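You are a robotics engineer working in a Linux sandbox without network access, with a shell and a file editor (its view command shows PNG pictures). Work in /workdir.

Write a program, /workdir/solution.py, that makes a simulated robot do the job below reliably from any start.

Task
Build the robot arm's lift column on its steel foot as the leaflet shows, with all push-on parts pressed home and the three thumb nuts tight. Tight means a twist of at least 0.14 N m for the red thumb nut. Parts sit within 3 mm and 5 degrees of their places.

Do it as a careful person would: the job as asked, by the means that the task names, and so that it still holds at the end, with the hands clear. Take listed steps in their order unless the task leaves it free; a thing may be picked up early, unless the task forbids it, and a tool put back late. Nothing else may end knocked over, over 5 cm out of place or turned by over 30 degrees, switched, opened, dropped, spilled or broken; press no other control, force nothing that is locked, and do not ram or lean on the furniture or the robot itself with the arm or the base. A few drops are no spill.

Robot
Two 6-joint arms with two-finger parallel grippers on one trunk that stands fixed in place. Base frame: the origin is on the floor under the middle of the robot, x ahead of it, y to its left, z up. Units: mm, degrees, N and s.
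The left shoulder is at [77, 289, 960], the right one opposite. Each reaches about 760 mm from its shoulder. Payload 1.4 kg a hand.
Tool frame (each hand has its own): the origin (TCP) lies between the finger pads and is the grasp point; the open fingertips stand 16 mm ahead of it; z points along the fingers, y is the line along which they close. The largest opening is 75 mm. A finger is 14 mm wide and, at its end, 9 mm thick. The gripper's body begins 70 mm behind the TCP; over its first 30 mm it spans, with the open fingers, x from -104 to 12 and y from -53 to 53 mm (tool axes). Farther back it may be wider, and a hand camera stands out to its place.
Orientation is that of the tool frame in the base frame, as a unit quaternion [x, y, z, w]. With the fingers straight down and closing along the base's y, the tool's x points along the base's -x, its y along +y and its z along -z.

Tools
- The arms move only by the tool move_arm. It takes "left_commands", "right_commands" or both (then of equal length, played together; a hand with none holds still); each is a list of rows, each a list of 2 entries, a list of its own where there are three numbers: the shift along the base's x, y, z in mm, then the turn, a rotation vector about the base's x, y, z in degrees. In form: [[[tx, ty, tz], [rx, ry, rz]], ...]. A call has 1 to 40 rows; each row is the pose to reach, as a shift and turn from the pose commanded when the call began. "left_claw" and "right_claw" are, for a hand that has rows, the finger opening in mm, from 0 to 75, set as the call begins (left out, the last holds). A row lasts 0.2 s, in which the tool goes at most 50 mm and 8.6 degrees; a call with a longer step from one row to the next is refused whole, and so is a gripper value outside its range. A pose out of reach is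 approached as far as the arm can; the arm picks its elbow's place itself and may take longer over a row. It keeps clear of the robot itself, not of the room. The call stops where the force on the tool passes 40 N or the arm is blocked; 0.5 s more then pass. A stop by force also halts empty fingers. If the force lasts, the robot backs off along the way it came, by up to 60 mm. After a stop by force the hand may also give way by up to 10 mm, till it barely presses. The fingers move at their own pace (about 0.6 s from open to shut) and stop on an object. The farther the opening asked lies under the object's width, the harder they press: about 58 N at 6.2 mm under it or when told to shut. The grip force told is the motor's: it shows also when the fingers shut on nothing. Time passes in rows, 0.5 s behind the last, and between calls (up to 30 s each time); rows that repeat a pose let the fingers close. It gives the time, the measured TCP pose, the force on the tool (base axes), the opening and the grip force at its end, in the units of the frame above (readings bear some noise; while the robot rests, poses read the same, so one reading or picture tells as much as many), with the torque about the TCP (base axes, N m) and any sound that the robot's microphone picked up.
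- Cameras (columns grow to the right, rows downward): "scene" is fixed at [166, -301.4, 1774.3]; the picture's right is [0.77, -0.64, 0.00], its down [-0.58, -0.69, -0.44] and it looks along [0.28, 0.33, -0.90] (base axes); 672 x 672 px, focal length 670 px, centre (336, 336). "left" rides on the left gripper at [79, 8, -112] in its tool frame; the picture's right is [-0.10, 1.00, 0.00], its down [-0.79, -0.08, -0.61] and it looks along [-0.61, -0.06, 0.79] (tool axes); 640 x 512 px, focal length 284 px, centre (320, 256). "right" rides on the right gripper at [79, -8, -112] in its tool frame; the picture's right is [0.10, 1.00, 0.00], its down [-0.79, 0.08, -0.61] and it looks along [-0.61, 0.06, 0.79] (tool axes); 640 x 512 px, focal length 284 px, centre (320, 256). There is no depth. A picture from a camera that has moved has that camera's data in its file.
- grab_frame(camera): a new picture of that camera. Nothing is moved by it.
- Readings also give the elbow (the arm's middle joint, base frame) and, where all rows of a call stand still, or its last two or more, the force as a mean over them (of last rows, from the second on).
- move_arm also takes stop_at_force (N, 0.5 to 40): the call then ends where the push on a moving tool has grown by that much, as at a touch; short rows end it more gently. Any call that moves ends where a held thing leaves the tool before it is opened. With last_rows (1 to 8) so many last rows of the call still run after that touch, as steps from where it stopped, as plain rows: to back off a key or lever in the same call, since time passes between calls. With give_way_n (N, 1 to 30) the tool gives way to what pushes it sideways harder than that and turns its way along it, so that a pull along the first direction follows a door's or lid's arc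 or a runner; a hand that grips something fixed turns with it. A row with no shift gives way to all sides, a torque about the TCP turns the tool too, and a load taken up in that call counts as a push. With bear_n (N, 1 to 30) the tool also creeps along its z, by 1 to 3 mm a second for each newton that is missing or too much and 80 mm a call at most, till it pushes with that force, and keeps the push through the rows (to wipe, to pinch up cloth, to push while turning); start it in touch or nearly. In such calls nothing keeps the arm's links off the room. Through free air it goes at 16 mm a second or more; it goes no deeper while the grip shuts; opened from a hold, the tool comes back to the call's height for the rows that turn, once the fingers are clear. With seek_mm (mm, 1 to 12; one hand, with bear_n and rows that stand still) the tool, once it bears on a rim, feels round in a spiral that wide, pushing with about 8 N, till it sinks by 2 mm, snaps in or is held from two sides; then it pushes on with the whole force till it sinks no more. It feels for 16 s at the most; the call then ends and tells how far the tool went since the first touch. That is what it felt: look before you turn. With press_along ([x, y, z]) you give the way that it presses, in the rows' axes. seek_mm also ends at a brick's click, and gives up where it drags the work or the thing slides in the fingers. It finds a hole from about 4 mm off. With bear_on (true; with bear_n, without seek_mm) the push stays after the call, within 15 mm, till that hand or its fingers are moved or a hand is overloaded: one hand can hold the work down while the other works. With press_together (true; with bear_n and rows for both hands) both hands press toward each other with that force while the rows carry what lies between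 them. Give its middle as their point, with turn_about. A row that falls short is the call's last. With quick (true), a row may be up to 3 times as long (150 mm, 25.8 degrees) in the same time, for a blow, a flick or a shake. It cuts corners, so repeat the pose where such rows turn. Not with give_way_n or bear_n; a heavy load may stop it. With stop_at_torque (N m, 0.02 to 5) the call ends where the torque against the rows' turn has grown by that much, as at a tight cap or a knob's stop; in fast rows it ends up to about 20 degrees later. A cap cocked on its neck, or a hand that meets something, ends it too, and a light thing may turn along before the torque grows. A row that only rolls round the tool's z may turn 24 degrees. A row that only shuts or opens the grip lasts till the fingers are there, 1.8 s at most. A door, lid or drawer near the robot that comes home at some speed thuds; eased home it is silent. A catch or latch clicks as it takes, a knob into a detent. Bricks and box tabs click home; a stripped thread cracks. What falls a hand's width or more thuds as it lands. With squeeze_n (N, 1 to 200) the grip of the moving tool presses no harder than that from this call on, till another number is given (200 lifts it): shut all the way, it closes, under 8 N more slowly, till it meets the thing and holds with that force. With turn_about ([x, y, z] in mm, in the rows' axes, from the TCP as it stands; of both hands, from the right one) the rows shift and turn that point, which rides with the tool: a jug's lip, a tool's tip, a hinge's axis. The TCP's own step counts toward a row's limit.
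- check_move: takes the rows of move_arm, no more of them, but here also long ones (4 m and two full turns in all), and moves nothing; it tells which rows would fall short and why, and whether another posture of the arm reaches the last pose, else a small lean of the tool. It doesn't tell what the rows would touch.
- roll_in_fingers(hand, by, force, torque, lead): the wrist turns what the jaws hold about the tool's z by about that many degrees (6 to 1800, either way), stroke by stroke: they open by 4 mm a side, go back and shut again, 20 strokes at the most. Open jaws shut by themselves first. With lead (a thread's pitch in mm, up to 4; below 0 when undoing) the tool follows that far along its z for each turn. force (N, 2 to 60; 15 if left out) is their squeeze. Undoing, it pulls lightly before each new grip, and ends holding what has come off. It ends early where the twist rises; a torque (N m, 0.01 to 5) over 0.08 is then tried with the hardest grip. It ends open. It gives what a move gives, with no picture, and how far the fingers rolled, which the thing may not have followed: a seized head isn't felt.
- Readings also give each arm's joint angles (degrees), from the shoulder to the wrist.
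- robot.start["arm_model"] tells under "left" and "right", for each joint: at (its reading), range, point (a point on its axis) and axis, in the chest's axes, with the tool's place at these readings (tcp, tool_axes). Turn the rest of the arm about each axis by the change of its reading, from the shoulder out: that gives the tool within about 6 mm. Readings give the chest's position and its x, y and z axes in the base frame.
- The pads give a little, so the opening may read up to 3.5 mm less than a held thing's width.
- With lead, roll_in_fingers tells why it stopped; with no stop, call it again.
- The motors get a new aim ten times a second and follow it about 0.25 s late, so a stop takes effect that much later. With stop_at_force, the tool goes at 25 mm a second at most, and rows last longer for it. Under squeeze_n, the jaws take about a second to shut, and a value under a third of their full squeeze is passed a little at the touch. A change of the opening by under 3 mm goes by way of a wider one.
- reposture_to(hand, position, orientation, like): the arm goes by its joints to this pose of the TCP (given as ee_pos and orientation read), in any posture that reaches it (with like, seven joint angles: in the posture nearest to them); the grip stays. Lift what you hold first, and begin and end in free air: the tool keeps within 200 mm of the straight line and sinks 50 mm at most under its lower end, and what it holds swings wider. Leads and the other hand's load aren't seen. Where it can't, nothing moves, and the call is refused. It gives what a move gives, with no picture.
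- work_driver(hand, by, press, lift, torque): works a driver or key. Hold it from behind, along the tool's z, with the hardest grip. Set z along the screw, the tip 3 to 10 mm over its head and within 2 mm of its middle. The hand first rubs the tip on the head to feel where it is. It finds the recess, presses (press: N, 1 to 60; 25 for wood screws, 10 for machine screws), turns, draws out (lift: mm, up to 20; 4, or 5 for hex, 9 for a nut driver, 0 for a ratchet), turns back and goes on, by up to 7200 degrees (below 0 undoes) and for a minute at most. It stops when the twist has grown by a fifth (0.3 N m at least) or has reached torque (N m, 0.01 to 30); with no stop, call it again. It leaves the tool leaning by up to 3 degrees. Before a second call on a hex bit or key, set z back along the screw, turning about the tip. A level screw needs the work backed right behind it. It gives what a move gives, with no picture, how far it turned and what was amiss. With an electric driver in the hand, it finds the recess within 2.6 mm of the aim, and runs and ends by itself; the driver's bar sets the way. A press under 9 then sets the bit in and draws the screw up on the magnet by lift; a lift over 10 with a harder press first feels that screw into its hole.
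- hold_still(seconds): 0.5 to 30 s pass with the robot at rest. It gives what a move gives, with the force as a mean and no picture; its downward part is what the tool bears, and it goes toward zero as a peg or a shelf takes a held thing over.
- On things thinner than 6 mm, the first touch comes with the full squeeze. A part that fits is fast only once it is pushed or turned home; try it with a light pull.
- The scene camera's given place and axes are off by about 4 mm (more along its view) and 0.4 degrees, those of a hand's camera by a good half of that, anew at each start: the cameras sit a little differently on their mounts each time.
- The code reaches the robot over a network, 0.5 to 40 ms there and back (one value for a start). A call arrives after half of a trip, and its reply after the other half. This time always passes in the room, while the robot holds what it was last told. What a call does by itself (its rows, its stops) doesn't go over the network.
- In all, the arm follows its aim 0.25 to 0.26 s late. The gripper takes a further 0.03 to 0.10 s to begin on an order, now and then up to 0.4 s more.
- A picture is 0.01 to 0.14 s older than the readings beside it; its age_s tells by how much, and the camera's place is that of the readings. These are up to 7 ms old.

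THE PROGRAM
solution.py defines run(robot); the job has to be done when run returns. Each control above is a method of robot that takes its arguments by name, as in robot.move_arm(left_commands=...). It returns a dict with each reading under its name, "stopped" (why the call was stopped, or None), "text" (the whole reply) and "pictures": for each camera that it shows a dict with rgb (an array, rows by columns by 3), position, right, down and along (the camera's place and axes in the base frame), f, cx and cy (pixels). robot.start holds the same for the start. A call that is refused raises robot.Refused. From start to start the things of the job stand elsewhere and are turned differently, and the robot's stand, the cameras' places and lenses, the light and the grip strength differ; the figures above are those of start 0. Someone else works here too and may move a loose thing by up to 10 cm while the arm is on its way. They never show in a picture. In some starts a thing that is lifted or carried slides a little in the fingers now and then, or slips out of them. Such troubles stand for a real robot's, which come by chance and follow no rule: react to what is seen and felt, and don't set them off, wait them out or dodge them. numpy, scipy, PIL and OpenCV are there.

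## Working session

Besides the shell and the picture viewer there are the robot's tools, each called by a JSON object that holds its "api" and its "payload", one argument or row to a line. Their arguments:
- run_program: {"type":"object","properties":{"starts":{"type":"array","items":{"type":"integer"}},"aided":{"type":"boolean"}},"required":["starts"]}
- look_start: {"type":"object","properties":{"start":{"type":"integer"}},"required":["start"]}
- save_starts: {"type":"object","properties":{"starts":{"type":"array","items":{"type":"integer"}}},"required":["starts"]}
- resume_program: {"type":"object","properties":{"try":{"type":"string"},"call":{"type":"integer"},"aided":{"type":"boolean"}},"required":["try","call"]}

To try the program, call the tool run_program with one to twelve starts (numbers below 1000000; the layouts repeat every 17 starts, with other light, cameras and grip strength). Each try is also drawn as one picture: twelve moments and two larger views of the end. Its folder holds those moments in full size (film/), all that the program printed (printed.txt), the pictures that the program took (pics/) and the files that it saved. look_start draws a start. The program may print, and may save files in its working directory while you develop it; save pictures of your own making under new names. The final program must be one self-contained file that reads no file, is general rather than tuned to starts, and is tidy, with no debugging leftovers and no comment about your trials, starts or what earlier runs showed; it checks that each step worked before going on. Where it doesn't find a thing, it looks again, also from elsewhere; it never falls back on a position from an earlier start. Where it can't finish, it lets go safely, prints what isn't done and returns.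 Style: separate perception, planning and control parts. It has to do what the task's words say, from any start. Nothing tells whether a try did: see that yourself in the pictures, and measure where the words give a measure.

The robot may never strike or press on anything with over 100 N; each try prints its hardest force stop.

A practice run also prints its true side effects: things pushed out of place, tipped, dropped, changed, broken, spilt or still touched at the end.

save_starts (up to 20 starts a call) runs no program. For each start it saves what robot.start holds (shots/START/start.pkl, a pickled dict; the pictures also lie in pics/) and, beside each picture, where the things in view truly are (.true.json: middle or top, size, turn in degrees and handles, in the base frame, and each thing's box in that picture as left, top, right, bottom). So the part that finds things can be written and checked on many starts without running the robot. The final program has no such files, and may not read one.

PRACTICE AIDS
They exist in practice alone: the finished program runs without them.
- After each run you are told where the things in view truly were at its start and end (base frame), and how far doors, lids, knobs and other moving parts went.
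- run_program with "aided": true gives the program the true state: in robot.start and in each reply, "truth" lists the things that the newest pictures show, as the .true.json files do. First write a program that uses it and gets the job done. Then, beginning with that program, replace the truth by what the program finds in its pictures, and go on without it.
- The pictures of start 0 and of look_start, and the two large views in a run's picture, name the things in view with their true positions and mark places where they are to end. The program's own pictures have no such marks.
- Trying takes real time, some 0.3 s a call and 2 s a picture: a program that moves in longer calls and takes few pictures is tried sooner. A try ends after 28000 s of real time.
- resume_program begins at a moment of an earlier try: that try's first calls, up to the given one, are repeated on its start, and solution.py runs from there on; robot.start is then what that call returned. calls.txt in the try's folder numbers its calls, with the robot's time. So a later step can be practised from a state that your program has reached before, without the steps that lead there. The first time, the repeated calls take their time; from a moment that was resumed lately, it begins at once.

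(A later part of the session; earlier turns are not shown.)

```bash
cd /workdir/src; cat 85_insertion.py
```

```text
# ======================================================================================
# Control: putting a held part on
# ======================================================================================

# Where a part that has met a rim is tried next, in mm from where the pictures put it. It is looked
# at anew before each round.
DITHER = [[(0, 0), (0, 0.9), (0.8, -0.5), (-0.8, -0.5)], [(0, 0), (0, -1.3), (1.1, 0.7), (-1.1, 0.7)],
          [(1.9, 0), (0, 1.9), (-1.9, 0), (0, -1.9), (1.4, 1.4), (-1.4, -1.4), (1.4, -1.4), (-1.4, 1.4)]]
SEATED = 2.2


class Insertion:
    """Slides the part that a hand holds on to its seat, while the other hand's camera watches.
    Heights are those of the part above its seat; tool is the tool's pose for the seat itself."""

    def __init__(self, hands, plan):
        self.hands, self.bench, self.plan = hands, hands.bench, plan
        self.arm, self.load, self.goal = plan.arm, plan.arm.load, plan.goal
        self.kind, self.watcher = self.load.thing.kind, None
        self.tool = self.goal @ inv(self.load.place)

    @property
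    def height(self):
        return self.arm.pose[2, 3] - self.tool[2, 3]

    def sweep(self):
        """The further poses that the tool will take."""
        return ()

    def run(self):
        arm, kind, level = self.arm, self.kind, self.kind.entry
        self.hands.travel(arm, raised(self.tool, level + HOVER))
        self.watcher = self.hands.observe(arm, kind, raised(self.goal, level + 4), self.sweep())
        for _ in range(3):
            arm.sounds, slip = "", None
            try:
                self.work_on([gate for gate in kind.gates if self.plan.drop + 4 < gate <= level])
            except Slipped as slipped:
                slip = slipped
            except Trouble:
                if self.withdraw():
                    raise
            felt_home = not slip and self.height < SEATED + 2 * arm.clicked
            self.release()
            height, sureness = self.inspect()
            if sureness < LIKELY and not felt_home:
                self.hands.observe(self.hands.partner(arm), kind, self.goal)
                height, sureness = self.inspect()
                if sureness < LIKELY:
                    raise slip or Slipped(self.goal[:3, 3])
            log("seen at", height, sureness, arm.sounds, "truth", truth_of(self.bench, arm.robot, kind, self.goal))  #dev
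            if sureness < LIKELY or height < SEATED + 2 * arm.clicked:
                return
            if not self.regrip(height):
                if felt_home:
                    return
                raise Failure("it has stuck where the hand can't take it")
            level = height + 3
        raise Failure("it won't go home")

    def views(self, height, hands=None):
        """A view from each hand, placed by the column's own edges."""
        views, part = [hand.look() for hand in hands or (self.arm, self.watcher) if hand], raised(self.goal, height)
        before, quality = [view.tool for view in views], []  #dev
        for view in views:
            view.blockers += [(hand_shape(views[0].opening, self.arm.side), views[0].tool, 0.6)] * (view.arm is self.watcher)
            held = part if self.arm.load is None else views[0].tool @ self.load.place
            anchor(view, self.bench, part[:3, 3], [(self.kind.shape, held, 1.5)])
            quality.append(anchor.quality)  #dev
        log("anchor", quality, *[(view.tool - T)[:3, 3] for view, T in zip(views, before)], end="")  #dev
        return views

    def sense(self, height):
        """Where the held part is seen, which is about so high."""
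        views, load = self.views(height), self.load
        held, slid = fit_held(views, self.bench, self.kind, load.gripped, load.grip.swivel)
        keep("sense", views, [(self.kind.name, held.pose)])  #dev
        if held.quality > 0.25:
            load.place = inv(views[0].tool) @ held.pose
            load.gripped = load.place if slid else load.gripped
        return views[0].tool @ load.place

    def align(self, height):
        """Brings the part right over its seat, at this height."""
        arm, terrain = self.arm, self.bench.terrain()
        for attempt in range(4):
            seen = self.sense(height)
            goal = self.goal if self.kind.symmetry else self.goal @ hinge(2, yaw_of(inv(self.goal) @ seen))
            off, self.tool = gap(raised(goal, height), seen), goal @ inv(seen) @ arm.pose
            log("off", off, "truth", truth_of(self.bench, arm.robot, self.kind, self.goal))  #dev
            q, slack = arm.solve(raised(goal @ inv(self.load.place), np.linspace(self.plan.drop + 2, height, 4)))
            if slack.min() < -1 or arm_room(terrain, arm.side, q, arm.opening, at_work=True).min() < 0:
                raise Trouble("it lies badly in the hand")
            if np.linalg.norm(off[:2]) < 1.5 and abs(off[2]) < 3 and np.linalg.norm(off[3:]) < 1.2:
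                break
            arm.settle(raised(self.tool, height))

    def shift(self, *heights, limit=14):
        """Goes straight up or down through these heights, till it meets something."""
        heights = [self.height, *heights]
        way = np.concatenate([np.linspace(a, b, int(abs(a - b) / 8) + 2)[1:] for a, b in zip(heights, heights[1:])])
        self.arm.run(raised(self.tool, way), 4.5, stop_at_force=limit)
        log(f"{heights[-1]:.0f}:{self.height:.1f}", (self.arm.pose - self.tool)[:2, 3], self.arm.reading("contact_force")[2], self.arm.sounds, end=";")  #dev

    def work_on(self, gates):
        for gate in gates:
            if gate != gates[0]:
                self.shift(gate + 5)
                if self.height > gate + 10:
                    return
            self.pass_gate(gate, look=gate == gates[0] or bool(self.kind.symmetry))
        self.finish()

    def pass_gate(self, gate, look):
        """Works the part past a rim: where it meets that, it is lifted and tried beside."""
        for offsets in DITHER:
            if look:
                self.align(gate + 4)
            centre, look = self.tool, True
            for offset in offsets:
                self.tool = pose((*offset, 0)) @ centre
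                if self.passes(gate):
                    return
                self.arm.run(raised(self.tool, np.array([self.height + 4, gate + 8])), 6, stop_at_force=14)
        raise Trouble("it doesn't find its way in")

    def passes(self, gate):
        self.shift(gate + 3, max(gate - 6, self.plan.drop))
        return self.height < gate - 3

    def finish(self):
        self.shift(self.plan.drop or -1.5)
        if not self.plan.drop and self.height < 6:
            self.press((10, 18))

    def press(self, forces):
        """Presses harder and harder till the part clicks, or is found to rest on a rim."""
        for force in forces:
            if self.arm.clicked or (force > 12 and self.height > SEATED + 1) or (self.kind.joint != "clicks" and self.height < 0):
                break
            self.arm.bear(self.tool, force)
            tell(self.arm, f"bear {force} at {self.height:.1f}", self.tool)  #dev
        home = self.arm.clicked or self.height < 0.5
        self.arm.bear(raised(self.tool, max(self.height, 0)), 0)
        return home

    def withdraw(self):
        """Lifts the part clear of the column; tells whether it came."""
        self.shift(self.kind.entry + HOVER)
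        self.arm.trim()
        return self.height > self.kind.entry + 3

    def release(self):
        above = min(self.height + 25, self.kind.entry + HOVER)
        self.arm.let_go(self.load.grip.width + RELEASE_SPARE)
        self.arm.slide(raised(self.tool, above))

    def inspect(self):
        views = self.views(0)
        keep("done", views, [(self.kind.name, self.goal)])  #dev
        return height_on_column(views, self.bench, self.kind, self.goal)

    def regrip(self, height):
        """Takes hold again of a part that is seen to have stuck on its way down; tells whether it has it."""
        if np.linalg.norm(gap(self.arm.pose, raised(self.tool, self.height))) > 10:
            self.hands.travel(self.arm, raised(self.tool, self.kind.entry + HOVER), self.load.grip.width + RELEASE_SPARE)
        self.shift(max(height, self.plan.drop), limit=10)
        if abs(self.height - height) < 6 and self.arm.take_hold(self.load):
            return True
        Insertion.release(self)
        return False


class PushOn(Insertion):
    """A part that has to be pressed till it clicks."""

    def passes(self, gate):
        return (super().passes(gate) or gate < 8) and self.press((6, 11, 17, 24))

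    def finish(self):
        if not self.arm.clicked:
            self.press((11, 17, 24))


class LayIn(Insertion):
    """A ring on the spindle, which the fingers can't follow into its pocket. It is let go just above
    that, and pressed flat with their tips."""

    def release(self):
        arm, top = self.arm, self.kind.height - self.load.grip.point[2]
        arm.let_go(self.load.grip.width + RELEASE_SPARE)
        if self.height < top + 4:
            arm.slide(raised(self.tool, top + 7))
            arm.let_go(13)
            arm.slide(raised(self.tool, top + 2), 4)
            arm.bear(raised(self.tool, top), 10)
            tell(arm, f"tap at {self.height - top:.1f}", self.tool)  #dev
            arm.bear(raised(self.tool, top + 3), 0)
        super().release()


class ScrewOn(Insertion):
    """A nut, which the hand turns down stroke by stroke."""

    TWIST, SPARE = 0.17, 15
    angle = strokes = misses = 0

    def turned(self, angles):
        """The tool's poses once it has gone round the nut by these angles."""
        axis = pose((self.tool @ self.load.place)[:3, 3])
        return axis @ hinge(2, angles) @ inv(axis) @ self.tool

    def sweep(self):
        return self.turned(-np.arange(0, self.plan.stroke + 1, 12))

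    def swing(self, angle, height, wait=0, step=14, **options):
        """Takes the hand round the nut to an angle, after waiting for so many rows. Tells why it stopped short."""
        n = int(abs(angle - self.angle) / step) + 1
        poses = raised(self.turned(np.r_[np.full(wait + 1, self.angle), np.linspace(self.angle, angle, n + 1)[1:]]), height)
        cut = self.arm.send(forward(self.arm.side, self.arm.motors_for(poses)[0]), quick=step > 8, **options)
        self.angle = angle + wrap(yaw_of(self.arm.pose @ inv(poses[-1]))) * bool(cut)
        log(f"swing {self.angle:.0f} z {height:.1f}", (self.arm.pose - raised(self.turned(self.angle), height))[:3, 3], self.arm.reading("contact_force"), str(self.arm.reading("wrist_torque")[2]), self.arm.opening, str(cut or "")[30:50], self.arm.sounds)  #dev
        return cut

    def passes(self, gate):
        """Turns the nut on the stud's end, and tries by a light pull whether the thread has taken."""
        self.shift(gate + 3, THREAD_LENGTH - 2.5)
        self.swing(-self.plan.stroke, THREAD_LENGTH - 2.5, step=8)
        self.swing(self.angle, THREAD_LENGTH + 4.5, 1, 8)
        seen, sureness = self.inspect()
        log("pull", self.height, seen, sureness, truth_foot(self.arm.robot))  #dev
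        if (seen if sureness > LIKELY else self.height - 0.8) < THREAD_LENGTH + 2.3:
            return True
        self.swing(0, THREAD_LENGTH + 6)
        return False

    def centre(self, height):
        """With the jaws open round the nut, sees how far the hand is off and makes up for that."""
        should = raised(self.goal @ self.plan.hold, height)
        off = (self.views(height - 2, [self.arm])[0].tool - should)[:3, 3]
        log("centre", off, truth_foot(self.arm.robot))  #dev
        self.tool = pose(-off.clip(-6, 6)) @ self.tool

    def stroke(self, height, **options):
        """Goes back with open jaws and turns the nut on. Tells whether its twist has stopped the hand."""
        self.swing(0, height + 2, 1, claw=self.load.grip.width + self.SPARE)
        if self.strokes % 9 == 0 or self.misses:
            self.centre(height + 2)
        cut = self.swing(-self.plan.stroke, height, claw=0, **options)
        self.strokes += 1
        self.misses = 0 if self.arm.grips(self.load.grip.width) else self.misses + 1
        if self.misses > 2:
            raise Slipped(self.goal[:3, 3])
        return "torque" in str(cut) and not self.misses

    def finish(self):
        """Runs the nut down with a light grip, then turns it till the twist stops the hand at once."""
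        lead, stops = self.plan.stroke / 360 * THREAD_PITCH, 0
        self.swing(self.angle, THREAD_LENGTH - 1, step=8)
        self.tool = pose((self.tool @ self.load.place - self.goal)[:3, 3]) @ self.goal @ self.plan.hold
        self.arm.load, self.load.place = None, inv(self.plan.hold)
        try:
            for height in np.arange(THREAD_LENGTH - 2 * lead, 0, -lead):
                self.stroke(height, wait=3, squeeze_n=18)
            for _ in range(int(4 / lead)):
                stopped = self.stroke(0, wait=5, step=6, squeeze_n=34, stop_at_torque=self.TWIST)
                if stopped and stops and self.angle > -45:
                    return
                stops += stopped
        finally:
            self.tool, self.angle = self.turned(self.angle), 0
        if not stops:
            self.release()
            raise Failure("it doesn't get tight")


JOINTS = {"slides": Insertion, "clicks": PushOn, "lies": LayIn, "screws": ScrewOn}
```

```bash
cd /workdir/src; cat 88_fitter.py 90_job.py 80_survey.py
```

```text
# ======================================================================================
# Control: fetching parts
# ======================================================================================

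class Fitter:
    """Takes parts from the table and brings them to the column."""

    def __init__(self, hands, scout):
        self.hands, self.scout, self.bench = hands, scout, hands.bench
        self.last_seen = []

    def lose(self, thing, reason):
        self.bench.loose.remove(thing)
        self.last_seen.append(thing.pose)
        raise Trouble(reason)

    def pick(self, plan, thing):
        arm, kind, bench = plan.arm, thing.kind, self.bench
        self.hands.park(self.hands.partner(arm))
        expected, others = thing.pose @ hinge(2, plan.pick_turn), bench.blockers(thing)
        self.hands.travel(arm, raised(expected @ plan.hold, LIFT), pick_opening(plan.grip))
        view = arm.look()
        found = relocate(view, kind, expected, 7.5, others)
        log("pick fit", found.quality, gap(expected, found.pose)); keep("pick", [view], [(kind.name, found.pose)])  #dev
        if found.quality < 0.5:
            self.lose(thing, "it isn't where it was")
        lying = Thing(kind, upright(found.pose, expected[2, 3]), relays=thing.relays)
        T = upright(found.pose) @ plan.hold
        if np.linalg.norm(gap(expected @ plan.hold, T)) > 6:
            q, slack = arm.solve(raised(T, np.array([0, 15, LIFT])))
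            if slack.min() < 0 or arm_room(bench.terrain(thing), arm.side, q, arm.opening, at_work=True).min() < 0:
                bench.loose[bench.loose.index(thing)] = lying
                raise Trouble("it has been moved")
        if arm.run(raised(T, np.array([LIFT * 0.7, 4])), 10, stop_at_force=12) and arm.pose[2, 3] > T[2, 3] + 7:
            tell(arm, "TOUCH", T)  #dev
            arm.slide(raised(T, LIFT))
            self.lose(thing, "something is in the way")
        arm.trim()
        view = arm.look()
        closer = relocate(view, kind, found.pose, 3, others)
        log("closer", closer.quality, gap(found.pose, closer.pose)); keep("close", [view], [(kind.name, closer.pose)])  #dev
        if closer.quality > max(0.5, found.quality - 0.15):
            found, T = closer, upright(closer.pose) @ plan.hold
        arm.slide(T, 4)
        place = squared_up(inv(arm.pose) @ found.pose, inv(plan.hold), plan.grip.point)
        log("hold", gap(inv(plan.hold), place))  #dev
        if not arm.take_hold(Load(lying, plan.grip, place, place)):
            arm.let_go(pick_opening(plan.grip))
            arm.slide(raised(T, LIFT))
            self.lose(thing, "the fingers have missed it")
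        bench.loose.remove(thing)
        arm.slide(raised(T, LIFT))

    def set_down(self, arm, spot):
        """Puts the held part on the table."""
        load, T = arm.load, spot @ inv(arm.load.place)
        self.hands.travel(arm, raised(T, LIFT))
        arm.slide(raised(T, 6))
        arm.run(line(arm.pose, raised(T, -3)), 2.5, stop_at_force=8)
        tell(arm, "set down", T)  #dev
        part = arm.pose @ load.place
        self.bench.loose.append(Thing(load.thing.kind, upright(part, spot[2, 3]), relays=load.thing.relays + 1))
        arm.let_go(pick_opening(load.grip))
        arm.slide(raised(T, LIFT))

    def put_back(self):
        for arm in self.hands.arms:
            if arm.load:
                self.hands.park(self.hands.partner(arm))
                self.set_down(arm, arm.load.thing.pose)

    def stock(self, kind, count):
        """The loose parts of a kind; if fewer than count are known, the others are looked for."""
        self.scout.gather({kind: count}, [], hints=self.last_seen)
        self.last_seen = []
        things = [thing for thing in self.bench.loose if thing.kind is kind]
        if not things:
            raise Failure("it can't be found")
        return things

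    def put_on(self, plan, kind):
        try:
            JOINTS[kind.joint](self.hands, plan).run()
            self.bench.built.append((kind.shape, inv(self.bench.foot) @ plan.goal))
        finally:
            self.scout.follow_foot()

    def fit_part(self, kind, seat):
        bench, failed, reason = self.bench, [], None
        for _ in range(10):
            plan = None
            try:
                self.put_back()
                things = self.stock(kind, len(kind.seats) - kind.seats.index(seat))
                plan, thing, direct = plan_transfer(bench, self.hands.arms, things, bench.foot @ pose(seat), failed)
                if not thing:
                    raise Failure("it is out of reach")
                log("plan", direct, plan.arm.name, "merit", plan.merit, "tilt", plan.tilt, "grip", plan.grip.point, plan.grip.width, "drop", plan.drop, "stroke", plan.stroke, "heading", wrap(yaw_of(plan.goal @ plan.hold) - 180), "t", plan.arm.robot.clock)  #dev
                self.pick(plan, thing)
                if direct:
                    return self.put_on(plan, kind)
                self.set_down(plan.arm, plan.goal)
            except Trouble as trouble:
                log("TROUBLE", repr(trouble), where(trouble))  #dev
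                reason = trouble
                if isinstance(trouble, Slipped):
                    self.last_seen.append(hinge(2, 0, (*trouble.place[:2], TABLE)))
                elif plan and not self.last_seen:
                    failed.append(plan)
        raise Failure(f"it failed time and again: {reason}")
# ======================================================================================
# The job
# ======================================================================================

def run(robot):
    hands = Hands([Arm(robot, name) for name in SIDES], Bench())
    scout = Scout(hands)
    fitter, steps = Fitter(hands, scout), [(kind, seat) for kind in ORDER for seat in kind.seats]
    try:
        scout.survey()
        while steps:
            fitter.fit_part(*steps[0])
            steps.pop(0)
    except (Trouble, Failure) as reason:
        print(f"Stopped at the {steps[0][0].name}: {reason}.")
    with suppress(Trouble):
        fitter.put_back()
    for arm in hands.arms:
        with suppress(Trouble):
            hands.park(arm)
    print("Not fitted: " + ", ".join(kind.name for kind, _ in steps) + "." if steps else "The lift column is built.")
# ======================================================================================
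# Control: looking round
# ======================================================================================

OVERVIEW = [(400, 60), (330, 290), (600, 260), (600, 40), (330, -70)]
FOOT_VIEWS = [(45, 45, 280, 12, -15), (20, 25, 260, 12, 10), (-20, 25, 260, 5, -10), (-45, 45, 280, 12, 15), (80, 55, 290, 0, 0)]


class Scout:
    """Finds out where things are, and keeps the arms calibrated by them."""

    def __init__(self, hands):
        self.hands, self.bench, self.views = hands, hands.bench, []

    def look_from(self, arm, T):
        self.hands.park(self.hands.partner(arm))
        self.hands.travel(arm, T, OPEN)
        return arm.look()

    def look_at(self, target, swing=0, nearest=190, arms=None):
        """A view of target by the nearer arm that can give one, or None."""
        for arm in arms or sorted(self.hands.arms, key=lambda arm: -arm.side * target[1]):
            T = overlook(self.bench.terrain(), arm, np.array(target), nearest, swing)
            if T is not None:
                with suppress(Trouble):
                    return self.look_from(arm, T)
        return None

    def note(self, view, angle=3, reach=9, without=None):
        """Takes the sightings of the foot and of the known things from a view, and calibrates anew."""
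        bench = self.bench
        result = match_foot(view, bench.foot, angle, bench.built)
        if result.quality > 0.5 and result.edges > 250:
            sight(view, bench.stand, result.pose)
        for thing in bench.loose:
            others = bench.blockers(thing)
            if thing is not without and view.coarseness(thing.pose) < 1.6 and showing([view], thing.kind, thing.pose, others):
                result = locate(view, thing.kind, thing.pose, reach, 4, others)
                if result.quality > 0.62:
                    sight(view, thing, result.pose)
        self.views.append(view)

    def calibrate(self):
        calibrate(self.hands.arms, self.views)

    def find_foot(self):
        """Takes an overview from high up, and looks on till two views agree on where the foot stands."""
        views, spotted = [], []
        for swing in (0, 35, -35):
            fresh = [self.look_at((x, y * arm.side, TABLE), swing, arms=[arm]) for arm in self.hands.arms for x, y in OVERVIEW]
            views += filter(None, fresh)
            mat = find_mat(views)
            for T in (T for T in (spot_foot(view, mat) for view in filter(None, fresh)) if T is not None):
                log("spotted", T[:2, 3], yaw_of(T))  #dev
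                if any(np.linalg.norm(gap(T, other) * [1, 1, 0, 0, 0, 3]) < 70 for other in spotted):
                    self.bench.stand, self.bench.built = Thing(STAND, T), alone(FOOT)
                    return views
                spotted.append(T)
        raise Trouble("the foot can't be found")

    def survey(self):
        bench = self.bench
        overview = self.find_foot()
        for view in overview:
            self.note(view, 8)
        self.calibrate()
        self.map_surroundings(overview)
        wanted = {kind: len(kind.seats) for kind in ORDER}
        doubtful = self.adopt(detect(overview, wanted, bench.bodies(), bench.mat), SURE)
        self.keep_clear(doubtful, wanted)
        views = list(overview)
        for arm in self.hands.arms[::-1]:
            terrain, bearing = bench.terrain(), bearing_from(arm, bench.foot[:3, 3])
            for swing, *more in FOOT_VIEWS:
                T = viewpoint(arm, bench.foot[:3, 3] + [0, 0, 90], bearing + swing, *more)
                q, slack = arm.solve(T)
                if slack > 4 and arm_room(terrain, arm.side, q, OPEN)[0] > ROOMY:
                    with suppress(Trouble):
                        views.append(self.look_from(arm, T))
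                        self.note(views[-1], 4, 14)
            self.calibrate()
        self.gather(wanted, views, doubtful)
        self.map_surroundings(overview)
        bench.fixtures += [(CUP, raised(thing.pose, -SPINDLE.rest)) for thing in bench.loose if thing.kind is SPINDLE]
        for view in views:
            view.fade()

    def follow_foot(self):
        """Makes sure where the foot stands, for work on the column may shift it."""
        bench, steps = self.bench, []
        for look in [arm.look for arm in self.hands.arms] + [lambda: self.look_at(bench.foot[:3, 3])]:
            view = look()
            result = view and refit_foot(view, bench)
            if result: log("foot", result.quality, result.edges, gap(bench.foot, result.pose), truth_foot(view.arm.robot))  #dev
            if result and result.quality > 0.45 and result.edges > 250:
                steps.append(gap(bench.foot, result.pose) * [1, 1, 0, 0, 0, 1])
                if np.linalg.norm(steps[-1] * [1, 1, 0, 0, 0, 2]) < 3.5:
                    return
            if len(steps) == 2:
                break
        if steps:
            bench.stand = Thing(STAND, nudge(bench.foot, np.mean(steps, 0)))
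            log("FOOT MOVED", np.mean(steps, 0))  #dev

    def map_surroundings(self, views):
        self.bench.mat = find_mat(views)
        leaflet, self.beyond = find_surroundings(views, self.bench.mat)
        self.bench.fixtures, self.bench.unseen = [leaflet], [self.beyond]

    def missing(self, wanted):
        counts = {kind: count - sum(thing.kind is kind for thing in self.bench.loose) for kind, count in wanted.items()}
        return {kind: count for kind, count in counts.items() if count > 0}

    def adopt(self, things, least):
        """Takes the things of at least this quality as known, and returns the others."""
        for thing in (thing for thing in things if thing.quality >= least):
            self.bench.loose.append(thing)
            for view, T in thing.seen:
                sight(view, thing, T)
        self.calibrate()
        return [thing for thing in things if thing.quality < least]

    def keep_clear(self, doubtful, wanted):
        """Makes the arms keep clear of whatever may be one of the things that aren't known yet."""
        missing, table = self.missing(wanted), pose((0, 0, TABLE))
        self.bench.unseen = [self.beyond] + [(thing.kind.shape, thing.pose) for thing in doubtful]
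        self.bench.unseen += [(LOW_THINGS, table)] * bool(missing)
        if SPINDLE in missing and not any(thing.kind is SPINDLE for thing in doubtful):
            self.bench.unseen.append((LOW_THINGS, raised(table, 90)))

    def gather(self, wanted, views, doubtful=(), hints=()):
        """Looks on, from near and from several sides, till so many loose things of each kind are known."""
        bench = self.bench
        for attempt, (swing, least) in enumerate(((0, 0.72), (45, 0.62), (-45, 0.55), (0, 0.5))):
            missing = self.missing(wanted)
            if not missing:
                break
            self.keep_clear(doubtful, wanted)
            targets = [*hints, *(thing.pose for thing in doubtful)]
            allowed = open_ground(bench.bodies() + [(thing.kind.shape, thing.pose) for thing in doubtful], bench.mat)
            for kind, count in missing.items():
                if views and sum(thing.kind is kind and thing.quality > 0.58 for thing in doubtful) < count:
                    targets += colour_peaks(views, kind, count + 1, allowed)
            if attempt:
                targets += bench.blind_spots(views, 1.5 if attempt == 1 else 1.0)
            fresh = []
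            for T in sorted(targets, key=lambda T: T[1, 3]):
                if not any(view.coarseness(T) < 0.95 for view in showing(fresh, BUSH, T, bench.blockers())):
                    fresh += filter(None, [self.look_at(T[:3, 3], swing)])
            for view in fresh:
                self.note(view, 3, 12)
            self.calibrate()
            views += fresh
            doubtful = self.adopt(detect(views, missing, bench.bodies(), bench.mat), least)
        self.bench.unseen = [self.beyond]
```

```bash
cd /workdir/src; cat 30_kit.py 48_bench.py 50_terrain.py 55_grasps.py 58_vantage.py
```

```text
# ======================================================================================
# Models: the kit. A part's frame stands on its lowest point; the foot's has the motor's axis
# as z and looks along y at the rear rod.
# ======================================================================================

RODS = [(-58, 0), (58, 0), (0, 58)]
FRONT = (0, -52)


def frame(x, y, inner, z0, z1, centre=(0, 0)):
    """The four walls of a pocket."""
    (u, v), (a, b) = centre, inner
    return [box(u - x, u - a, v - y, v + y, z0, z1), box(u + a, u + x, v - y, v + y, z0, z1),
            box(u - x, u + x, v + b, v + y, z0, z1), box(u - x, u + x, v - y, v - b, z0, z1)]


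def tee(height):
    return [box(-76.3, 76.3, -18.2, 18.2, 0, height), box(-18.2, 18.2, 18.2, 76.3, 0, height)]


def octagon(a, c, z0, z1):
    return np.array([[a, -c], [a, c], [c, a], [-c, a], [-a, c], [-a, -c], [-c, -a], [c, -a]], float), z0, z1


FOOT = Shape(
    cylinders=[(x, y, *piece) for x, y in RODS for piece in ((12, 8, 75), (4.8, 75, 174.5), (2.65, 174.5, 192))],
    prisms=[box(-84.9, 84.9, -70, 79.9, 7.1, 7.2), *frame(24.8, 24.8, (21.35, 21.35), 8, 19.1)[:3],
            box(-24.8, -9.2, -24.8, -21.35, 8, 19.1), box(9.2, 24.8, -24.8, -21.35, 8, 19.1),
            box(-13, 13, -60.6, -43.4, 8, 53), box(-8.2, 8.2, -58.8, -55.3, 53, 61.3),
            box(-8.2, 8.2, -48.7, -45.2, 53, 61.3)], step=2.0)

# A grip: the point of the part that the finger tips come down to, the headings that the hand may
# have there (None: any), the part's width between the pads, and how far it may swivel there.
Grip = namedtuple("Grip", "point headings width drawback swivel", defaults=[0, 0.5])


@dataclass(eq=False)
class Kind:
    """A kind of part. spots: points of it by their colour. symmetry: in how many turns it looks the
    same (0: it is round). seats: where it is to end, in the foot's frame. gates: the heights above
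    its seat at which it may meet a rim. drops: heights from which it may be left to slide home.
    lean and rest: how far it may lean, and how high it rests, before it is taken."""
    name: str
    shape: Shape
    spots: dict
    symmetry: int
    grips: list
    seats: list
    gates: tuple
    joint: str = "slides"
    drops: tuple = (0,)
    lean: float = 0.3
    rest: float = 0

    @property
    def entry(self):
        return self.gates[0]

    @cached_property
    def halo(self):
        """Points on the table just round it."""
        ways = ring_points(1, 0, 16)
        corners = np.vstack(self.shape.pieces) * [1, 1, 0]
        return corners[(ways @ corners.T).argmax(1)] + ways * (5 + self.radius / 15)

    @cached_property
    def height(self):
        return np.vstack(self.shape.pieces)[:, 2].max()

    @cached_property
    def radius(self):
        return np.linalg.norm(np.vstack(self.shape.pieces)[:, :2], axis=1).max()


def disc(name, radius, height, holes, spots, grip_heights, seats, gates, hub=(0, 0), **more):
    """A round part, which may stand on a hub (radius, height)."""
    cylinders = [(0, 0, radius, hub[1], height)] + [(0, 0, hub[0], 0, hub[1])] * (hub[1] > 0)
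    shape = Shape(cylinders, rings=[(0, 0, r, height) for r in holes])
    grips = [Grip((0, 0, z), None, 2 * radius, k) for k, z in enumerate(grip_heights)]
    return Kind(name, shape, spots, 0, grips, seats, gates, **more)


def tee_grips(z, drawback=0):
    return [Grip((x * share, y * share, z), (0, 180) if x else (90, 270), 36.3, drawback + k)
            for k, share in enumerate((0.65, 1)) for x, y in RODS]


def on_rods(z):
    return [(x, y, z) for x, y in RODS[::-1]]


MOTOR = Kind(
    "stepper motor",
    Shape([(0, 0, 10.5, 38, 39.7), (0, 0, 2.3, 39.7, 60)],
          [octagon(21, 16.8, 0, 9), octagon(20.6, 15, 9, 30), octagon(21, 16.8, 30, 38), box(-8, 8, -28, -21, 1.5, 7.5)],
          rings=[(x, y, 1.5, 38) for x, y in product((-15.5, 15.5), repeat=2)]),
    {"not green": np.vstack([ring_points(16, 38), ring_points(20.5, 19)]), "grey": ring_points(15, 38)}, 1,
    [Grip((0, y, z), (90, 270), 42, (z - 24 - y / 2) / 8) for y in (0, -7, -14) for z in (24, 29)]
    + [Grip((0, 0, 26), (0, 180), 42, 1), Grip((0, 0, 50), range(255, 286, 3), 4.6, 9, 4),
       Grip((0, 0, 42), (*range(0, 250, 18), *range(254, 287, 4), *range(300, 360, 15)), 4.6, 8, 4)],
    [(0, 0, 8)], (11,), drops=(0, 6))
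SWITCH = Kind(
    "limit switch",
    Shape([(0, 0, 1.9, 21, 26)], [box(-12, 12, -7.6, 7.6, 8.6, 9.6), box(-9.7, 9.7, -3.4, 3.4, 9.6, 21)]),
    {"red": grid((-11, -5, 5, 11), (-6.3, 6.3), [9.6]), "black": grid((-7.5, -5, 5, 7.5), [0], (16, 20))}, 2,
    [Grip((0, 0, 13.5), (90, 270), 19.4, 1), Grip((0, 0, 13.5), (0, 180), 6.9), Grip((5, 0, 13.5), (0, 180), 6.9, 3)],
    [(*FRONT, 56)], (6,), "clicks")
COUPLER = disc("shaft coupler", 9.35, 25, [5], {"blue": np.vstack([ring_points(7.4, 25), ring_points(5, 8)])},
               (10, 16), [(0, 0, 56)], (12,), joint="clicks")
SPINDLE = Kind(
    "spindle", Shape([(0, 0, 4, 0, 18), (0, 0, 10.8, 18, 22), (0, 0, 4.9, 22, 35), (0, 0, 3.75, 35, 139)]),
    {"brass": ring_points(8, 22)}, 0, [Grip((0, 0, 95), None, 8)], [(0, 0, 69)], (12,), "clicks", lean=2, rest=4)
STOP = disc("bump stop", 13.9, 15.5, [5.2], {"black": np.vstack([ring_points(10, 15.5), ring_points(13.5, 8)])},
            (2.5, 7), on_rods(75), (117, 100), drops=(0, 15, 30, 45, 60, 75))
CARRIAGE = Kind(
    "carriage",
    Shape(prisms=tee(17.5) + [box(-15.1, 15.1, -61.6, -18.2, 0, 7.7), *frame(15.1, 9.6, (12.1, 6.7), 7.7, 17.5, FRONT)],
          rings=[(x, y, 9.5, 17.5) for x, y in RODS] + [(0, 0, 5, 17.5)], step=2.5),
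    {"orange": np.r_[grid((-72, -40, -20, 20, 40, 72), (-12, 12), [17]), grid((-12, 12), (-50, -30, 30, 45, 72), [8])]},
    1, [Grip((0, -50, 2.5), (90, 270), 30), *tee_grips(3, 1)], [(0, 0, 91)], (118, 13), drops=(0, 10, 25, 45))
BUSH = Kind(
    "rod bearing",
    Shape([(0, 0, 9.2, 0, 16.5), (0, 0, 15, 16.5, 19.3), (0, 0, 9.3, 19.3, 35.2)],
          rings=[(0, 0, 5.4, 35.5)] + [(0, 0, 9.3, z) for z in (3.8, 5.1, 29.9, 31.2)]),
    {"not green": ring_points(12.3, 19.3), "grey": ring_points(7.4, 35.5)}, 0,
    [Grip((0, 0, 24), None, 18.6), Grip((0, 0, 29), None, 18.6, 1)], on_rods(93), (99, 82, 16))
SERVO = Kind(
    "servo", Shape([(0, 0, 2.4, 26, 31.7)], [box(-11.4, 11.4, -6, 6, 0, 26)]),
    {"blue": grid((-9.5, -6, 6, 9.5), (-4, 4), [26])}, 2,
    [Grip((0, 0, 13), (90, 270), 23), Grip((0, 0, 13), (0, 180), 12)], [(*FRONT, 99)], (10,))
PINION = disc("pinion", 11.7, 14, [], {"yellow": np.vstack([ring_points(9, 14), ring_points(4, 14, 4)])},
              [4], [(*FRONT, 126)], (5,), hub=(5, 5.7), joint="clicks", lean=8)
PLATE = Kind(
    "top plate",
    Shape([(0, 0, 14.8, 10, 14)], tee(10), rings=[(x, y, 3, 10) for x, y in RODS] + [(0, 0, 12.6, 14)], step=2.5),
    {"white": np.r_[grid((-72, -45, -25, 25, 45, 72), (-12, 12), [10]), grid((-12, 12), (30, 45, 72), [10])]}, 1,
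    tee_grips(2), [(0, 0, 175)], (33, 17))
BEARING = disc("ball bearing", 11.5, 8, [9.6, 6.3, 4.2], {"red": ring_points(8, 8), "not red": ring_points(4.3, 8)},
               [2], [(0, 0, 185)], (23,), joint="lies", drops=[3])
NUT = disc("thumb nut", 10.7, 12, [2.7], {"red": np.vstack([ring_points(9, 12, 6), ring_points(4.7, 12)])},
           [4.5], on_rods(185), (7,), hub=(6.5, 3), joint="screws")
WHEEL = disc("hand wheel", 14.5, 20, [], {"purple": np.vstack([ring_points(11, 20), ring_points(4, 20, 4)])},
             [8], [(0, 0, 200)], (8,), hub=(8.4, 9), joint="clicks")

ORDER = [MOTOR, SWITCH, COUPLER, SPINDLE, STOP, CARRIAGE, BUSH, SERVO, PINION, PLATE, BEARING, NUT, WHEEL]

STAND = Kind("foot", FOOT, {"grey": grid((-75, -35, 35, 75), (-62, -30, 35, 72), [7])}, 1, [], [], ())
SPINDLE_SWAY = Shape([(0, 0, 8, 0, 142)])
THREAD_LENGTH, THREAD_PITCH = 5.3, 1.0
CUP = Shape([(0, 0, 10.5, 4, 21)], [box(-22, 22, -28, 28, 0, 4)])
MOTOR_PLUG = grid((-5, 0, 5), (-26, -24), [7.5])
LEAFLET_WIDTH = 420
LEAFLET = Shape(prisms=[box(k * 6, 200, -225, 225, 0, k * 10.4 + 14) for k in range(25)])

# The space that is kept clear of until it has been looked at.
UNSEEN = Shape(prisms=[box(150, 570, -400, 790, 0, 200), box(150, 570, -790, -400, 0, 240), box(570, 930, -790, 790, 0, 290)])
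LOW_THINGS = Shape(prisms=[box(150, 930, -790, 790, 0, 55)])
class Bench:
    """What is known of the work place: the foot, what is built on it, and what lies around."""

    def __init__(self):
        self.stand = None
        self.built = []
        self.loose = []
        self.fixtures = []
        self.unseen = [(UNSEEN, pose((0, 0, TABLE)))]
        self.mat = None

    @property
    def foot(self):
        return self.stand.pose

    def bodies(self, without=None):
        return ([(shape, self.foot @ local) for shape, local in self.built] + self.fixtures
                + [(thing.kind.shape, thing.pose) for thing in self.loose if thing is not without])

    def blockers(self, without=None):
        return [(shape, T, 0.5) for shape, T in self.bodies(without) + alone(PLATFORM)]

    def blind_spots(self, views, coarseness):
        """Free places on the mat that none of the views shows more finely than that."""
        low, high = self.mat.clip([PLATFORM_EDGE, -np.inf], np.inf) + [[18], [-18]]
        places = grid(*(np.linspace(a, b, int((b - a) / 40) + 2) for a, b in zip(low, high)), [TABLE + 5])
        places = places[Terrain(self.bodies(), platform=PLATFORM).room(places[:, None], 0) >= 6]
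        for view in views:
            fine = np.array([view.coarseness(T) < coarseness for T in pose(places)], bool)
            places = places[~(fine & view.shows(places, self.blockers()))]
        return list(pose(places - [0, 0, 5]))

    def terrain(self, without=None, points=np.zeros((0, 3))):
        sway = [(SPINDLE_SWAY, thing.pose) for thing in self.loose if thing.kind is SPINDLE and thing is not without]
        return Terrain(self.bodies(without) + sway + self.unseen, points)

    def free_spots(self, thing):
        """Places on the mat where a thing would be clear of all else."""
        radius = thing.kind.radius
        spots = grid(*(np.arange(low + radius + 8, high - radius - 8, 24) for low, high in self.mat.T), [TABLE])
        spots = np.vstack([spots, [*thing.pose[:2, 3], TABLE]])
        disc = np.vstack([ring_points(r, 0.5, int(r) + 1) for r in np.arange(radius, 0, -8)])
        return spots[self.terrain(thing).room(spots[:, None] + disc, 0) >= 13]
# ======================================================================================
# Planning: free space and paths
# ======================================================================================

CELL = 2.0
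MAP_CORNER, MAP_SIZE = np.array([-100, -800]), (520, 800)
MARGINS = np.array([0, 2, 4, 6, 9, 13, 18, 24])
ROOMY = 18


def cell_of(points):
    x, y = (((points[..., k] - MAP_CORNER[k]) / CELL + 0.5).astype(np.int32).clip(0, MAP_SIZE[k] - 1) for k in (0, 1))
    return x * MAP_SIZE[1] + y


class Terrain:
    """Height maps of bodies, given as (shape, pose), and of further points, grown by each of the margins."""

    def __init__(self, bodies, points=np.zeros((0, 3)), platform=PLATFORM_ZONE):
        height = np.full(MAP_SIZE, TABLE, np.float32)
        solids = [apply(T, solid) for shape, T in [(platform, np.eye(4)), *bodies] for solid in shape.pieces]
        for corners in sorted(solids, key=lambda corners: corners[:, 2].max()):
            outline = np.round((corners[:, :2] - MAP_CORNER) / CELL * 8).astype(np.int32)[:, ::-1].copy()
            cv2.fillConvexPoly(height, cv2.convexHull(outline), max(corners[:, 2].max(), TABLE), shift=3)
        if len(points):
            tops = np.zeros(MAP_SIZE, np.float32)
            np.maximum.at(tops.ravel(), cell_of(points), points[:, 2].astype(np.float32))
            height = np.maximum(height, cv2.dilate(tops, np.ones((15, 15), np.uint8)))
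        self.levels = []
        for margin in MARGINS:
            r = int(np.ceil(margin / CELL))
            near = np.hypot(*np.mgrid[-r:r + 1, -r:r + 1]) <= margin / CELL + 0.3
            self.levels.append(cv2.dilate(height, near.astype(np.uint8)).ravel())

    def room(self, points, overhead):
        """For each set of points (n, p, 3), the greatest margin that they keep (-1: they collide).
        overhead is the share of the margin that each point must also keep upward."""
        cells, z = cell_of(points), points[..., 2]
        overhead = np.broadcast_to(overhead, z.shape)
        room = np.full(len(points), MARGINS[-1])
        owner = np.broadcast_to(np.arange(len(points))[:, None], z.shape)
        for level, margin, less in zip(self.levels[::-1], MARGINS[::-1], [*MARGINS[-2::-1], -1]):
            hit = z - overhead * margin < level[cells]
            cells, z, overhead, owner = cells[hit], z[hit], overhead[hit], owner[hit]
            room[owner] = less
        return room


def arm_room(terrain, side, q, opening, load=None, at_work=False):
    """The margin that an arm keeps at each of the postures q, with load (points, tool frame) in
    its hand. At work, the finger tips may come right down to what lies under them."""
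    q = np.reshape(q, (-1, 6))
    hand = hand_points(side, round(opening))[::1 if at_work else 3]
    load = np.zeros((0, 3)) if load is None else load
    overhead = np.ones(len(hand) + len(load) + len(WRIST_POINTS) + len(FOREARM_POINTS))
    if at_work:
        overhead[:len(hand) + len(load)] = np.r_[np.clip(-hand[:, 2] / 60, 0, 0.7), np.zeros(len(load))]
    return np.concatenate([terrain.room(arm_points(side, batch, np.vstack([hand, load])), overhead)
                           for batch in np.array_split(q, len(q) // 40 + 1)])


JOINT_TRAVEL = np.array([9.0, 9, 7, 4.5, 3.5, 2.5])


def joint_line(a, b, step=14.0):
    n = int(np.linalg.norm((b - a) * JOINT_TRAVEL) / step) + 1
    return a + np.arange(1, n + 1)[:, None] / n * (b - a)


def find_path(terrain, arm, start, goal, opening, load=None):
    """Postures that lead from start to goal through free air, or None."""
    side, ends = arm.side, np.array([start, goal])
    end_room = arm_room(terrain, side, ends, opening, load)

    def free(q):
        away = np.linalg.norm((q[:, None] - ends) * JOINT_TRAVEL, axis=2)
        needed = np.minimum((end_room * 0.6 + 0.12 * (away - 30).clip(0)).min(1), ROOMY)
        return arm_room(terrain, side, q, opening, load) >= needed

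    def joined(a, b):
        way = joint_line(a, b)
        return free(way[len(way) // 2::6]).all() and free(way).all()

    if joined(start, goal):
        return joint_line(start, goal)
    chance = np.random.default_rng(0)
    trees = [[[start]], [[goal]]]
    for attempt in range(60):
        around = ends[0] + chance.uniform(0, 1, (12, 1)) ** 2 * (ends[1] - ends[0]) if attempt % 2 else \
            ends[1] + chance.uniform(0, 1, (12, 1)) ** 2 * (ends[0] - ends[1])
        places = forward(side, around + chance.normal(0, 4 + attempt / 2, (12, 6)))
        vias, slack = arm.solve(raised(places, chance.uniform(0, 200, 12)))
        vias = vias[slack > 0]
        for via in vias[free(vias)] if len(vias) else ():
            routes = []
            for tree in trees:
                nearest = sorted(tree, key=lambda route: np.linalg.norm((route[-1] - via) * JOINT_TRAVEL))[:2]
                route = next((route + [via] for route in [tree[0], *nearest][:len(tree)] if joined(route[-1], via)), None)
                if route:
                    tree.append(route)
                    routes.append(route)
            if len(routes) == 2:
                route = routes[0] + routes[1][-2::-1]
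                return np.vstack([joint_line(a, b) for a, b in zip(route, route[1:])])
    return None


# Directions (back, across, up), and the degrees by which the tool tilts for each mm.
WAYS_OUT = [(0, 0, 1, 0), (0, 0, 1, 0.12), (0, 0, 1, 0.25), (0.2, 0, 1, 0.18), (0.4, 0, 1, 0), (1, 0, 1, 0), (1, 0, 0.3, 0),
            (-0.5, 0, 1, 0), (-1, 0, 0.4, 0), (0.4, 0.5, 1, 0), (0.4, -0.5, 1, 0), (1, 0.5, 0.5, 0), (1, -0.5, 0.5, 0)]


def way_out(terrain, arm, T, opening, widest, load=None):
    """Postures on a straight line from the tool pose T out to where there is room to travel
    with the widest opening. Where the wrist needs it, the tool tilts on the way."""
    start = arm.solve(T[None])[0]
    if arm_room(terrain, arm.side, start, widest, load)[0] >= ROOMY:
        return start
    side = np.cross([0, 0, 1], T[:3, 1])
    best = (-np.inf, start)
    for back, across, up, tilting in WAYS_OUT:
        direction = back * side + across * T[:3, 1] + [0, 0, up]
        lengths = np.arange(0, 200, 7.0)
        q, slack = arm.solve(pose(lengths[:, None] * direction / np.linalg.norm(direction)) @ T @ hinge(1, -tilting * lengths))
        q = q[:max(1, np.argmax(np.r_[slack, -1] < 0.5))]
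        open_air = arm_room(terrain, arm.side, q, widest, load)
        q = q[:np.argmax(open_air.clip(None, ROOMY)) + 1]
        room = arm_room(terrain, arm.side, q, opening, load, at_work=True)
        squeezed = (np.maximum.accumulate(room) - room)[room < 9].sum() + 6 * (room[1:] < 0).sum()
        merit = min(open_air.max(), ROOMY) - 1.5 * squeezed - 0.15 * len(q) - 0.5 * (room < 6).sum()
        merit -= 500 * (open_air.max() < 0) + 4 * tilting
        if merit > best[0]:
            best = (merit, q)
        if up == 1 and merit > ROOMY - 2.5:
            break
    return best[1]
# ======================================================================================
# Planning: grasps
# ======================================================================================

TILTS = (-30, -26, -21, -18, -15, -10, -5, 0, 8, 16, 24, 32, 39, 45, 51, 56, 60)
LIFT = 32.0
HOVER = 12.0
PICK_SPARE, RELEASE_SPARE = 18.0, 9.0
BEST_MERIT, RELAY_COST = 17.0, 5.0


# hold: the tool's pose in the part's frame; pick_turn: the turn of that frame that makes it so on
# the table; goal: the part's pose at its seat; drop: how far above that it is let go; stroke: how
# far the hand can turn it there.
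Plan = namedtuple("Plan", "merit arm grip tilt hold pick_turn goal drop stroke", defaults=[None] * 6 + [0, 0])


def hold_pose(grip, heading, tilt):
    """The tool's pose in a part's frame, for a grip."""
    T = tool_at((0, 0, 0), heading, tilt)
    pad, *tips = apply(T, [(0, 0, 10), (-6.4, 0, 16), (5.6, 0, 16)])
    return pose(np.subtract(grip.point, [*pad[:2], min(tip[2] for tip in tips)])) @ T


def pick_opening(grip):
    return min(grip.width + PICK_SPARE, OPEN)


def awkwardness(arm, grip, tilt, failed):
    """What speaks against a hold, given the plans that have failed."""
    alike = sum(plan.arm is arm and plan.grip is grip and abs(plan.tilt - tilt) < 12 for plan in failed)
    return grip.drawback + 0.06 * abs(tilt) + 3 * alike


def turns_of(kind):
    """The turns about its axis that leave a part looking the same."""
    return np.arange(0, 360, 360 / (kind.symmetry or 30))


def rate(terrain, arm, tools, rises, opening):
    """How good each tool pose is for working there and at these heights above it (below 0: not at all)."""
    q, slack = arm.solve(raised(tools[:, None], np.asarray(rises, float)))
    slack, merit = slack.min(1), np.full(len(tools), -99.0)
    for k in np.flatnonzero(slack > 2):
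        room = arm_room(terrain, arm.side, q[k, 0], opening, at_work=True)[0]
        if room >= 2:
            room = min(room, arm_room(terrain, arm.side, q[k, 1:], opening, at_work=True).min())
        if room >= 2:
            merit[k] = 20 - 30 / min(room, 13) - 16 / min(slack[k], 16) - 0.012 * np.abs(q[k, 0, 4:]).sum()
    return merit


def holds_of(kind):
    for grip in kind.grips:
        for heading, tilt in product(grip.headings or (0,), TILTS):
            yield grip, tilt, hold_pose(grip, heading, tilt)


def best_pick(terrain, arm, thing, grip, hold):
    """The best way to take a thing with a given hold: its merit and the turn of the thing's frame."""
    turns = turns_of(thing.kind)
    merit = rate(terrain, arm, thing.pose @ hinge(2, turns) @ hold, (0, 15, LIFT + 8), pick_opening(grip))
    return merit.max(), turns[merit.argmax()]


def best_place(terrain, arm, kind, seat, grip, hold):
    """The best way to bring a part to its seat with a given hold: its merit, the part's pose
    there, how far above that it has to be let go, and how far it can be turned."""
    seats = seat @ hinge(2, turns_of(kind))
    top = kind.entry + HOVER + 3
    if kind.joint == "screws":
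        merit = rate(terrain, arm, seats @ hold, (0, top), grip.width + RELEASE_SPARE)
        strokes = turns_of(kind)[3:14]
        merit = np.minimum.accumulate([np.roll(merit, k) for k in range(14)])[3:] - 500 / strokes[:, None]
        length, first = np.unravel_index(merit.argmax(), merit.shape)
        return merit.max(), seats[first], 0, strokes[length]
    best = (-99, seat, 0, 0)
    for drop in kind.drops:
        rises = np.linspace(drop, top, int((top - drop) / 25) + 2)
        merit = rate(terrain, arm, seats @ hold, rises, grip.width + RELEASE_SPARE) - 0.06 * drop
        if merit.max() > best[0]:
            best = (merit.max(), seats[merit.argmax()], drop, 0)
        if merit.max() > 12:
            break
    return best


def plan_transfer(bench, arms, things, seat, failed):
    """The best plan that brings one of these like things to the seat, or to a place on the table
    from where a second plan can. Returns the plan, the thing and whether it leads to the seat."""
    kind, terrain = things[0].kind, bench.terrain()
    places = []
    for arm, (grip, tilt, hold) in product(arms, holds_of(kind)):
        merit, *place = best_place(terrain, arm, kind, seat, grip, hold)
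        if merit > 0:
            places.append(Plan(merit - awkwardness(arm, grip, tilt, failed), arm, grip, tilt, hold, 0, *place))
    places.sort(key=lambda plan: -plan.merit)
    best = (Plan(-50), None, True)
    for thing in things:
        terrain = bench.terrain(without=thing)
        for plan in places:
            if plan.merit + BEST_MERIT <= best[0].merit:
                break
            merit, pick_turn = best_pick(terrain, plan.arm, thing, plan.grip, plan.hold)
            if merit > 0 and plan.merit + merit > best[0].merit:
                best = (plan._replace(merit=plan.merit + merit, pick_turn=pick_turn), thing, True)
    for thing in things:
        if places and best[0].merit < places[0].merit + BEST_MERIT - RELAY_COST * (1 + 3 * thing.relays):
            relay = plan_relay(bench, arms, thing, places, failed)
            if relay and relay.merit > best[0].merit:
                best = (relay, thing, False)
    return best


def plan_relay(bench, arms, thing, places, failed):
    """A plan that sets a thing down where one of the plans in places can take it, or None."""
    kind, terrain = thing.kind, bench.terrain(without=thing)
    spots = bench.free_spots(thing)
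    lying = (pose(spots)[:, None] @ hinge(2, np.arange(0, 360, 20))).reshape(-1, 4, 4)
    way = np.linalg.norm(lying[:, :2, 3] - thing.pose[:2, 3], axis=1)
    picks = []
    for arm, (grip, tilt, hold) in product(arms, holds_of(kind)):
        merit, pick_turn = best_pick(terrain, arm, thing, grip, hold)
        if merit > 0:
            picks.append(Plan(merit - awkwardness(arm, grip, tilt, failed), arm, grip, tilt, hold, pick_turn))
    picks.sort(key=lambda plan: -plan.merit)
    turns, best = hinge(2, turns_of(kind)), None
    for second in places[:8]:
        slack = second.arm.solve(raised((lying @ second.hold)[:, None], np.array([0, LIFT + 8])))[1].min(1)
        near = [k for k in np.argsort(way - 25 * slack.clip(None, 14))[:150] if slack[k] > 6]
        ratings = rate(terrain, second.arm, lying[near] @ second.hold, (0, 15, LIFT + 8), pick_opening(second.grip))
        for k in np.argsort(-ratings.round(), kind="stable")[:10]:
            for first in picks[:25] if ratings[k] > 8 else ():
                bound = second.merit + min(ratings[k], first.merit) - RELAY_COST
                if best and bound <= best.merit + 0.5:
                    break
                goals = lying[near[k]] @ turns
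                merit = rate(terrain, first.arm, goals @ first.hold, (0, 15, LIFT + 8), pick_opening(first.grip))
                total = min(bound, second.merit + merit.max() - RELAY_COST)
                if merit.max() > 0 and (not best or total > best.merit):
                    best = first._replace(merit=total, goal=goals[merit.argmax()])
    return best
# ======================================================================================
# Planning: where to look from
# ======================================================================================

def viewpoint(arm, target, azimuth, elevation, distance, above=12, aside=0):
    """Tool poses whose camera looks at target along azimuth and elevation (downward), and has it
    about so many degrees above and aside of the picture's middle."""
    T = tool_at((0, 0, 0), azimuth + aside, 52 - elevation + above)
    sight = (hinge(2, azimuth) @ hinge(1, elevation))[..., :3, 0]
    return pose(target - np.asarray(distance)[..., None] * sight - T[..., :3, :3] @ arm.mount()[:3, 3], T[..., :3, :3])


def bearing_from(arm, place):
    way = np.subtract(place[:2], shoulder(arm.side)[:2])
    return np.degrees(np.arctan2(way[1], way[0]))


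def overlook(terrain, arm, target, nearest=170, swing=0):
    """The tool pose that gives a near and steep view of target, looking about so many degrees
    aside of the way from the shoulder; or None."""
    options = grid(np.arange(-60, 61, 20), (85, 75, 63, 52, 42, 32), nearest * 1.13 ** np.arange(9), (5, 15, 25))
    turned, elevation, distance, above = options.T
    tools = viewpoint(arm, target, bearing_from(arm, target) + swing + turned, elevation, distance, above)
    cost = distance / np.sin(np.radians(elevation)) * (1 + abs(turned) / 400 + abs(above - 25) / 100)
    q, slack = arm.solve(tools)
    in_sight = shadow_edge((tools @ arm.mount())[:, :3, 3]) < max(target[0] - 35, PLATFORM_EDGE + 3)
    order = [k for k in np.argsort(cost) if slack[k] > 5 and in_sight[k]]
    for batch in np.array_split(order, len(order) // 20 + 1) if order else ():
        roomy = arm_room(terrain, arm.side, q[batch], OPEN) > ROOMY
        if roomy.any():
            return tools[batch[roomy.argmax()]]
    return None


def vantage(terrain, arm, kind, part, blockers, eye):
    """The tool pose from which an arm's camera best tells how far from eye a part is, or None."""
    target = apply(part, [(0, 0, min(kind.height / 2, 12))])[0]
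    depth = (target - eye) / np.linalg.norm(target - eye)
    options = grid(np.arange(-160, 161, 20), (14, 28, 44, 60), (170, 210, 260, 330), (0, 20), (-24, 0, 24))
    tools = viewpoint(arm, target, *options.T)
    q, slack = arm.solve(tools)
    options, tools, q = options[slack > 5], tools[slack > 5], q[slack > 5]
    roomy = arm_room(terrain, arm.side, q, OPEN) >= ROOMY if len(q) else []
    best, tried = (0, None), set()
    for option, T in sorted(zip(options[roomy].tolist(), tools[roomy]), key=lambda pair: (pair[0][2], abs(pair[0][4]))):
        if tuple(option[:2]) not in tried:
            tried.add(tuple(option[:2]))
            view = View(arm.robot.start["pictures"][arm.name], T @ arm.mount(), [(hand_shape(OPEN), T, 3)])
            points, _, normals = view.outline(alone(kind.shape), part, blockers)
            pull = view.leverage(part, points, normals)[:, :3] @ part[:3, :3].T @ depth
            merit = pull @ pull / (len(pull) + 60)
            if merit > best[0] and len(pull) > 12:
                best = (merit, T)
    log("vantage", best[0], len(tried))  #dev
    return best[1]
```

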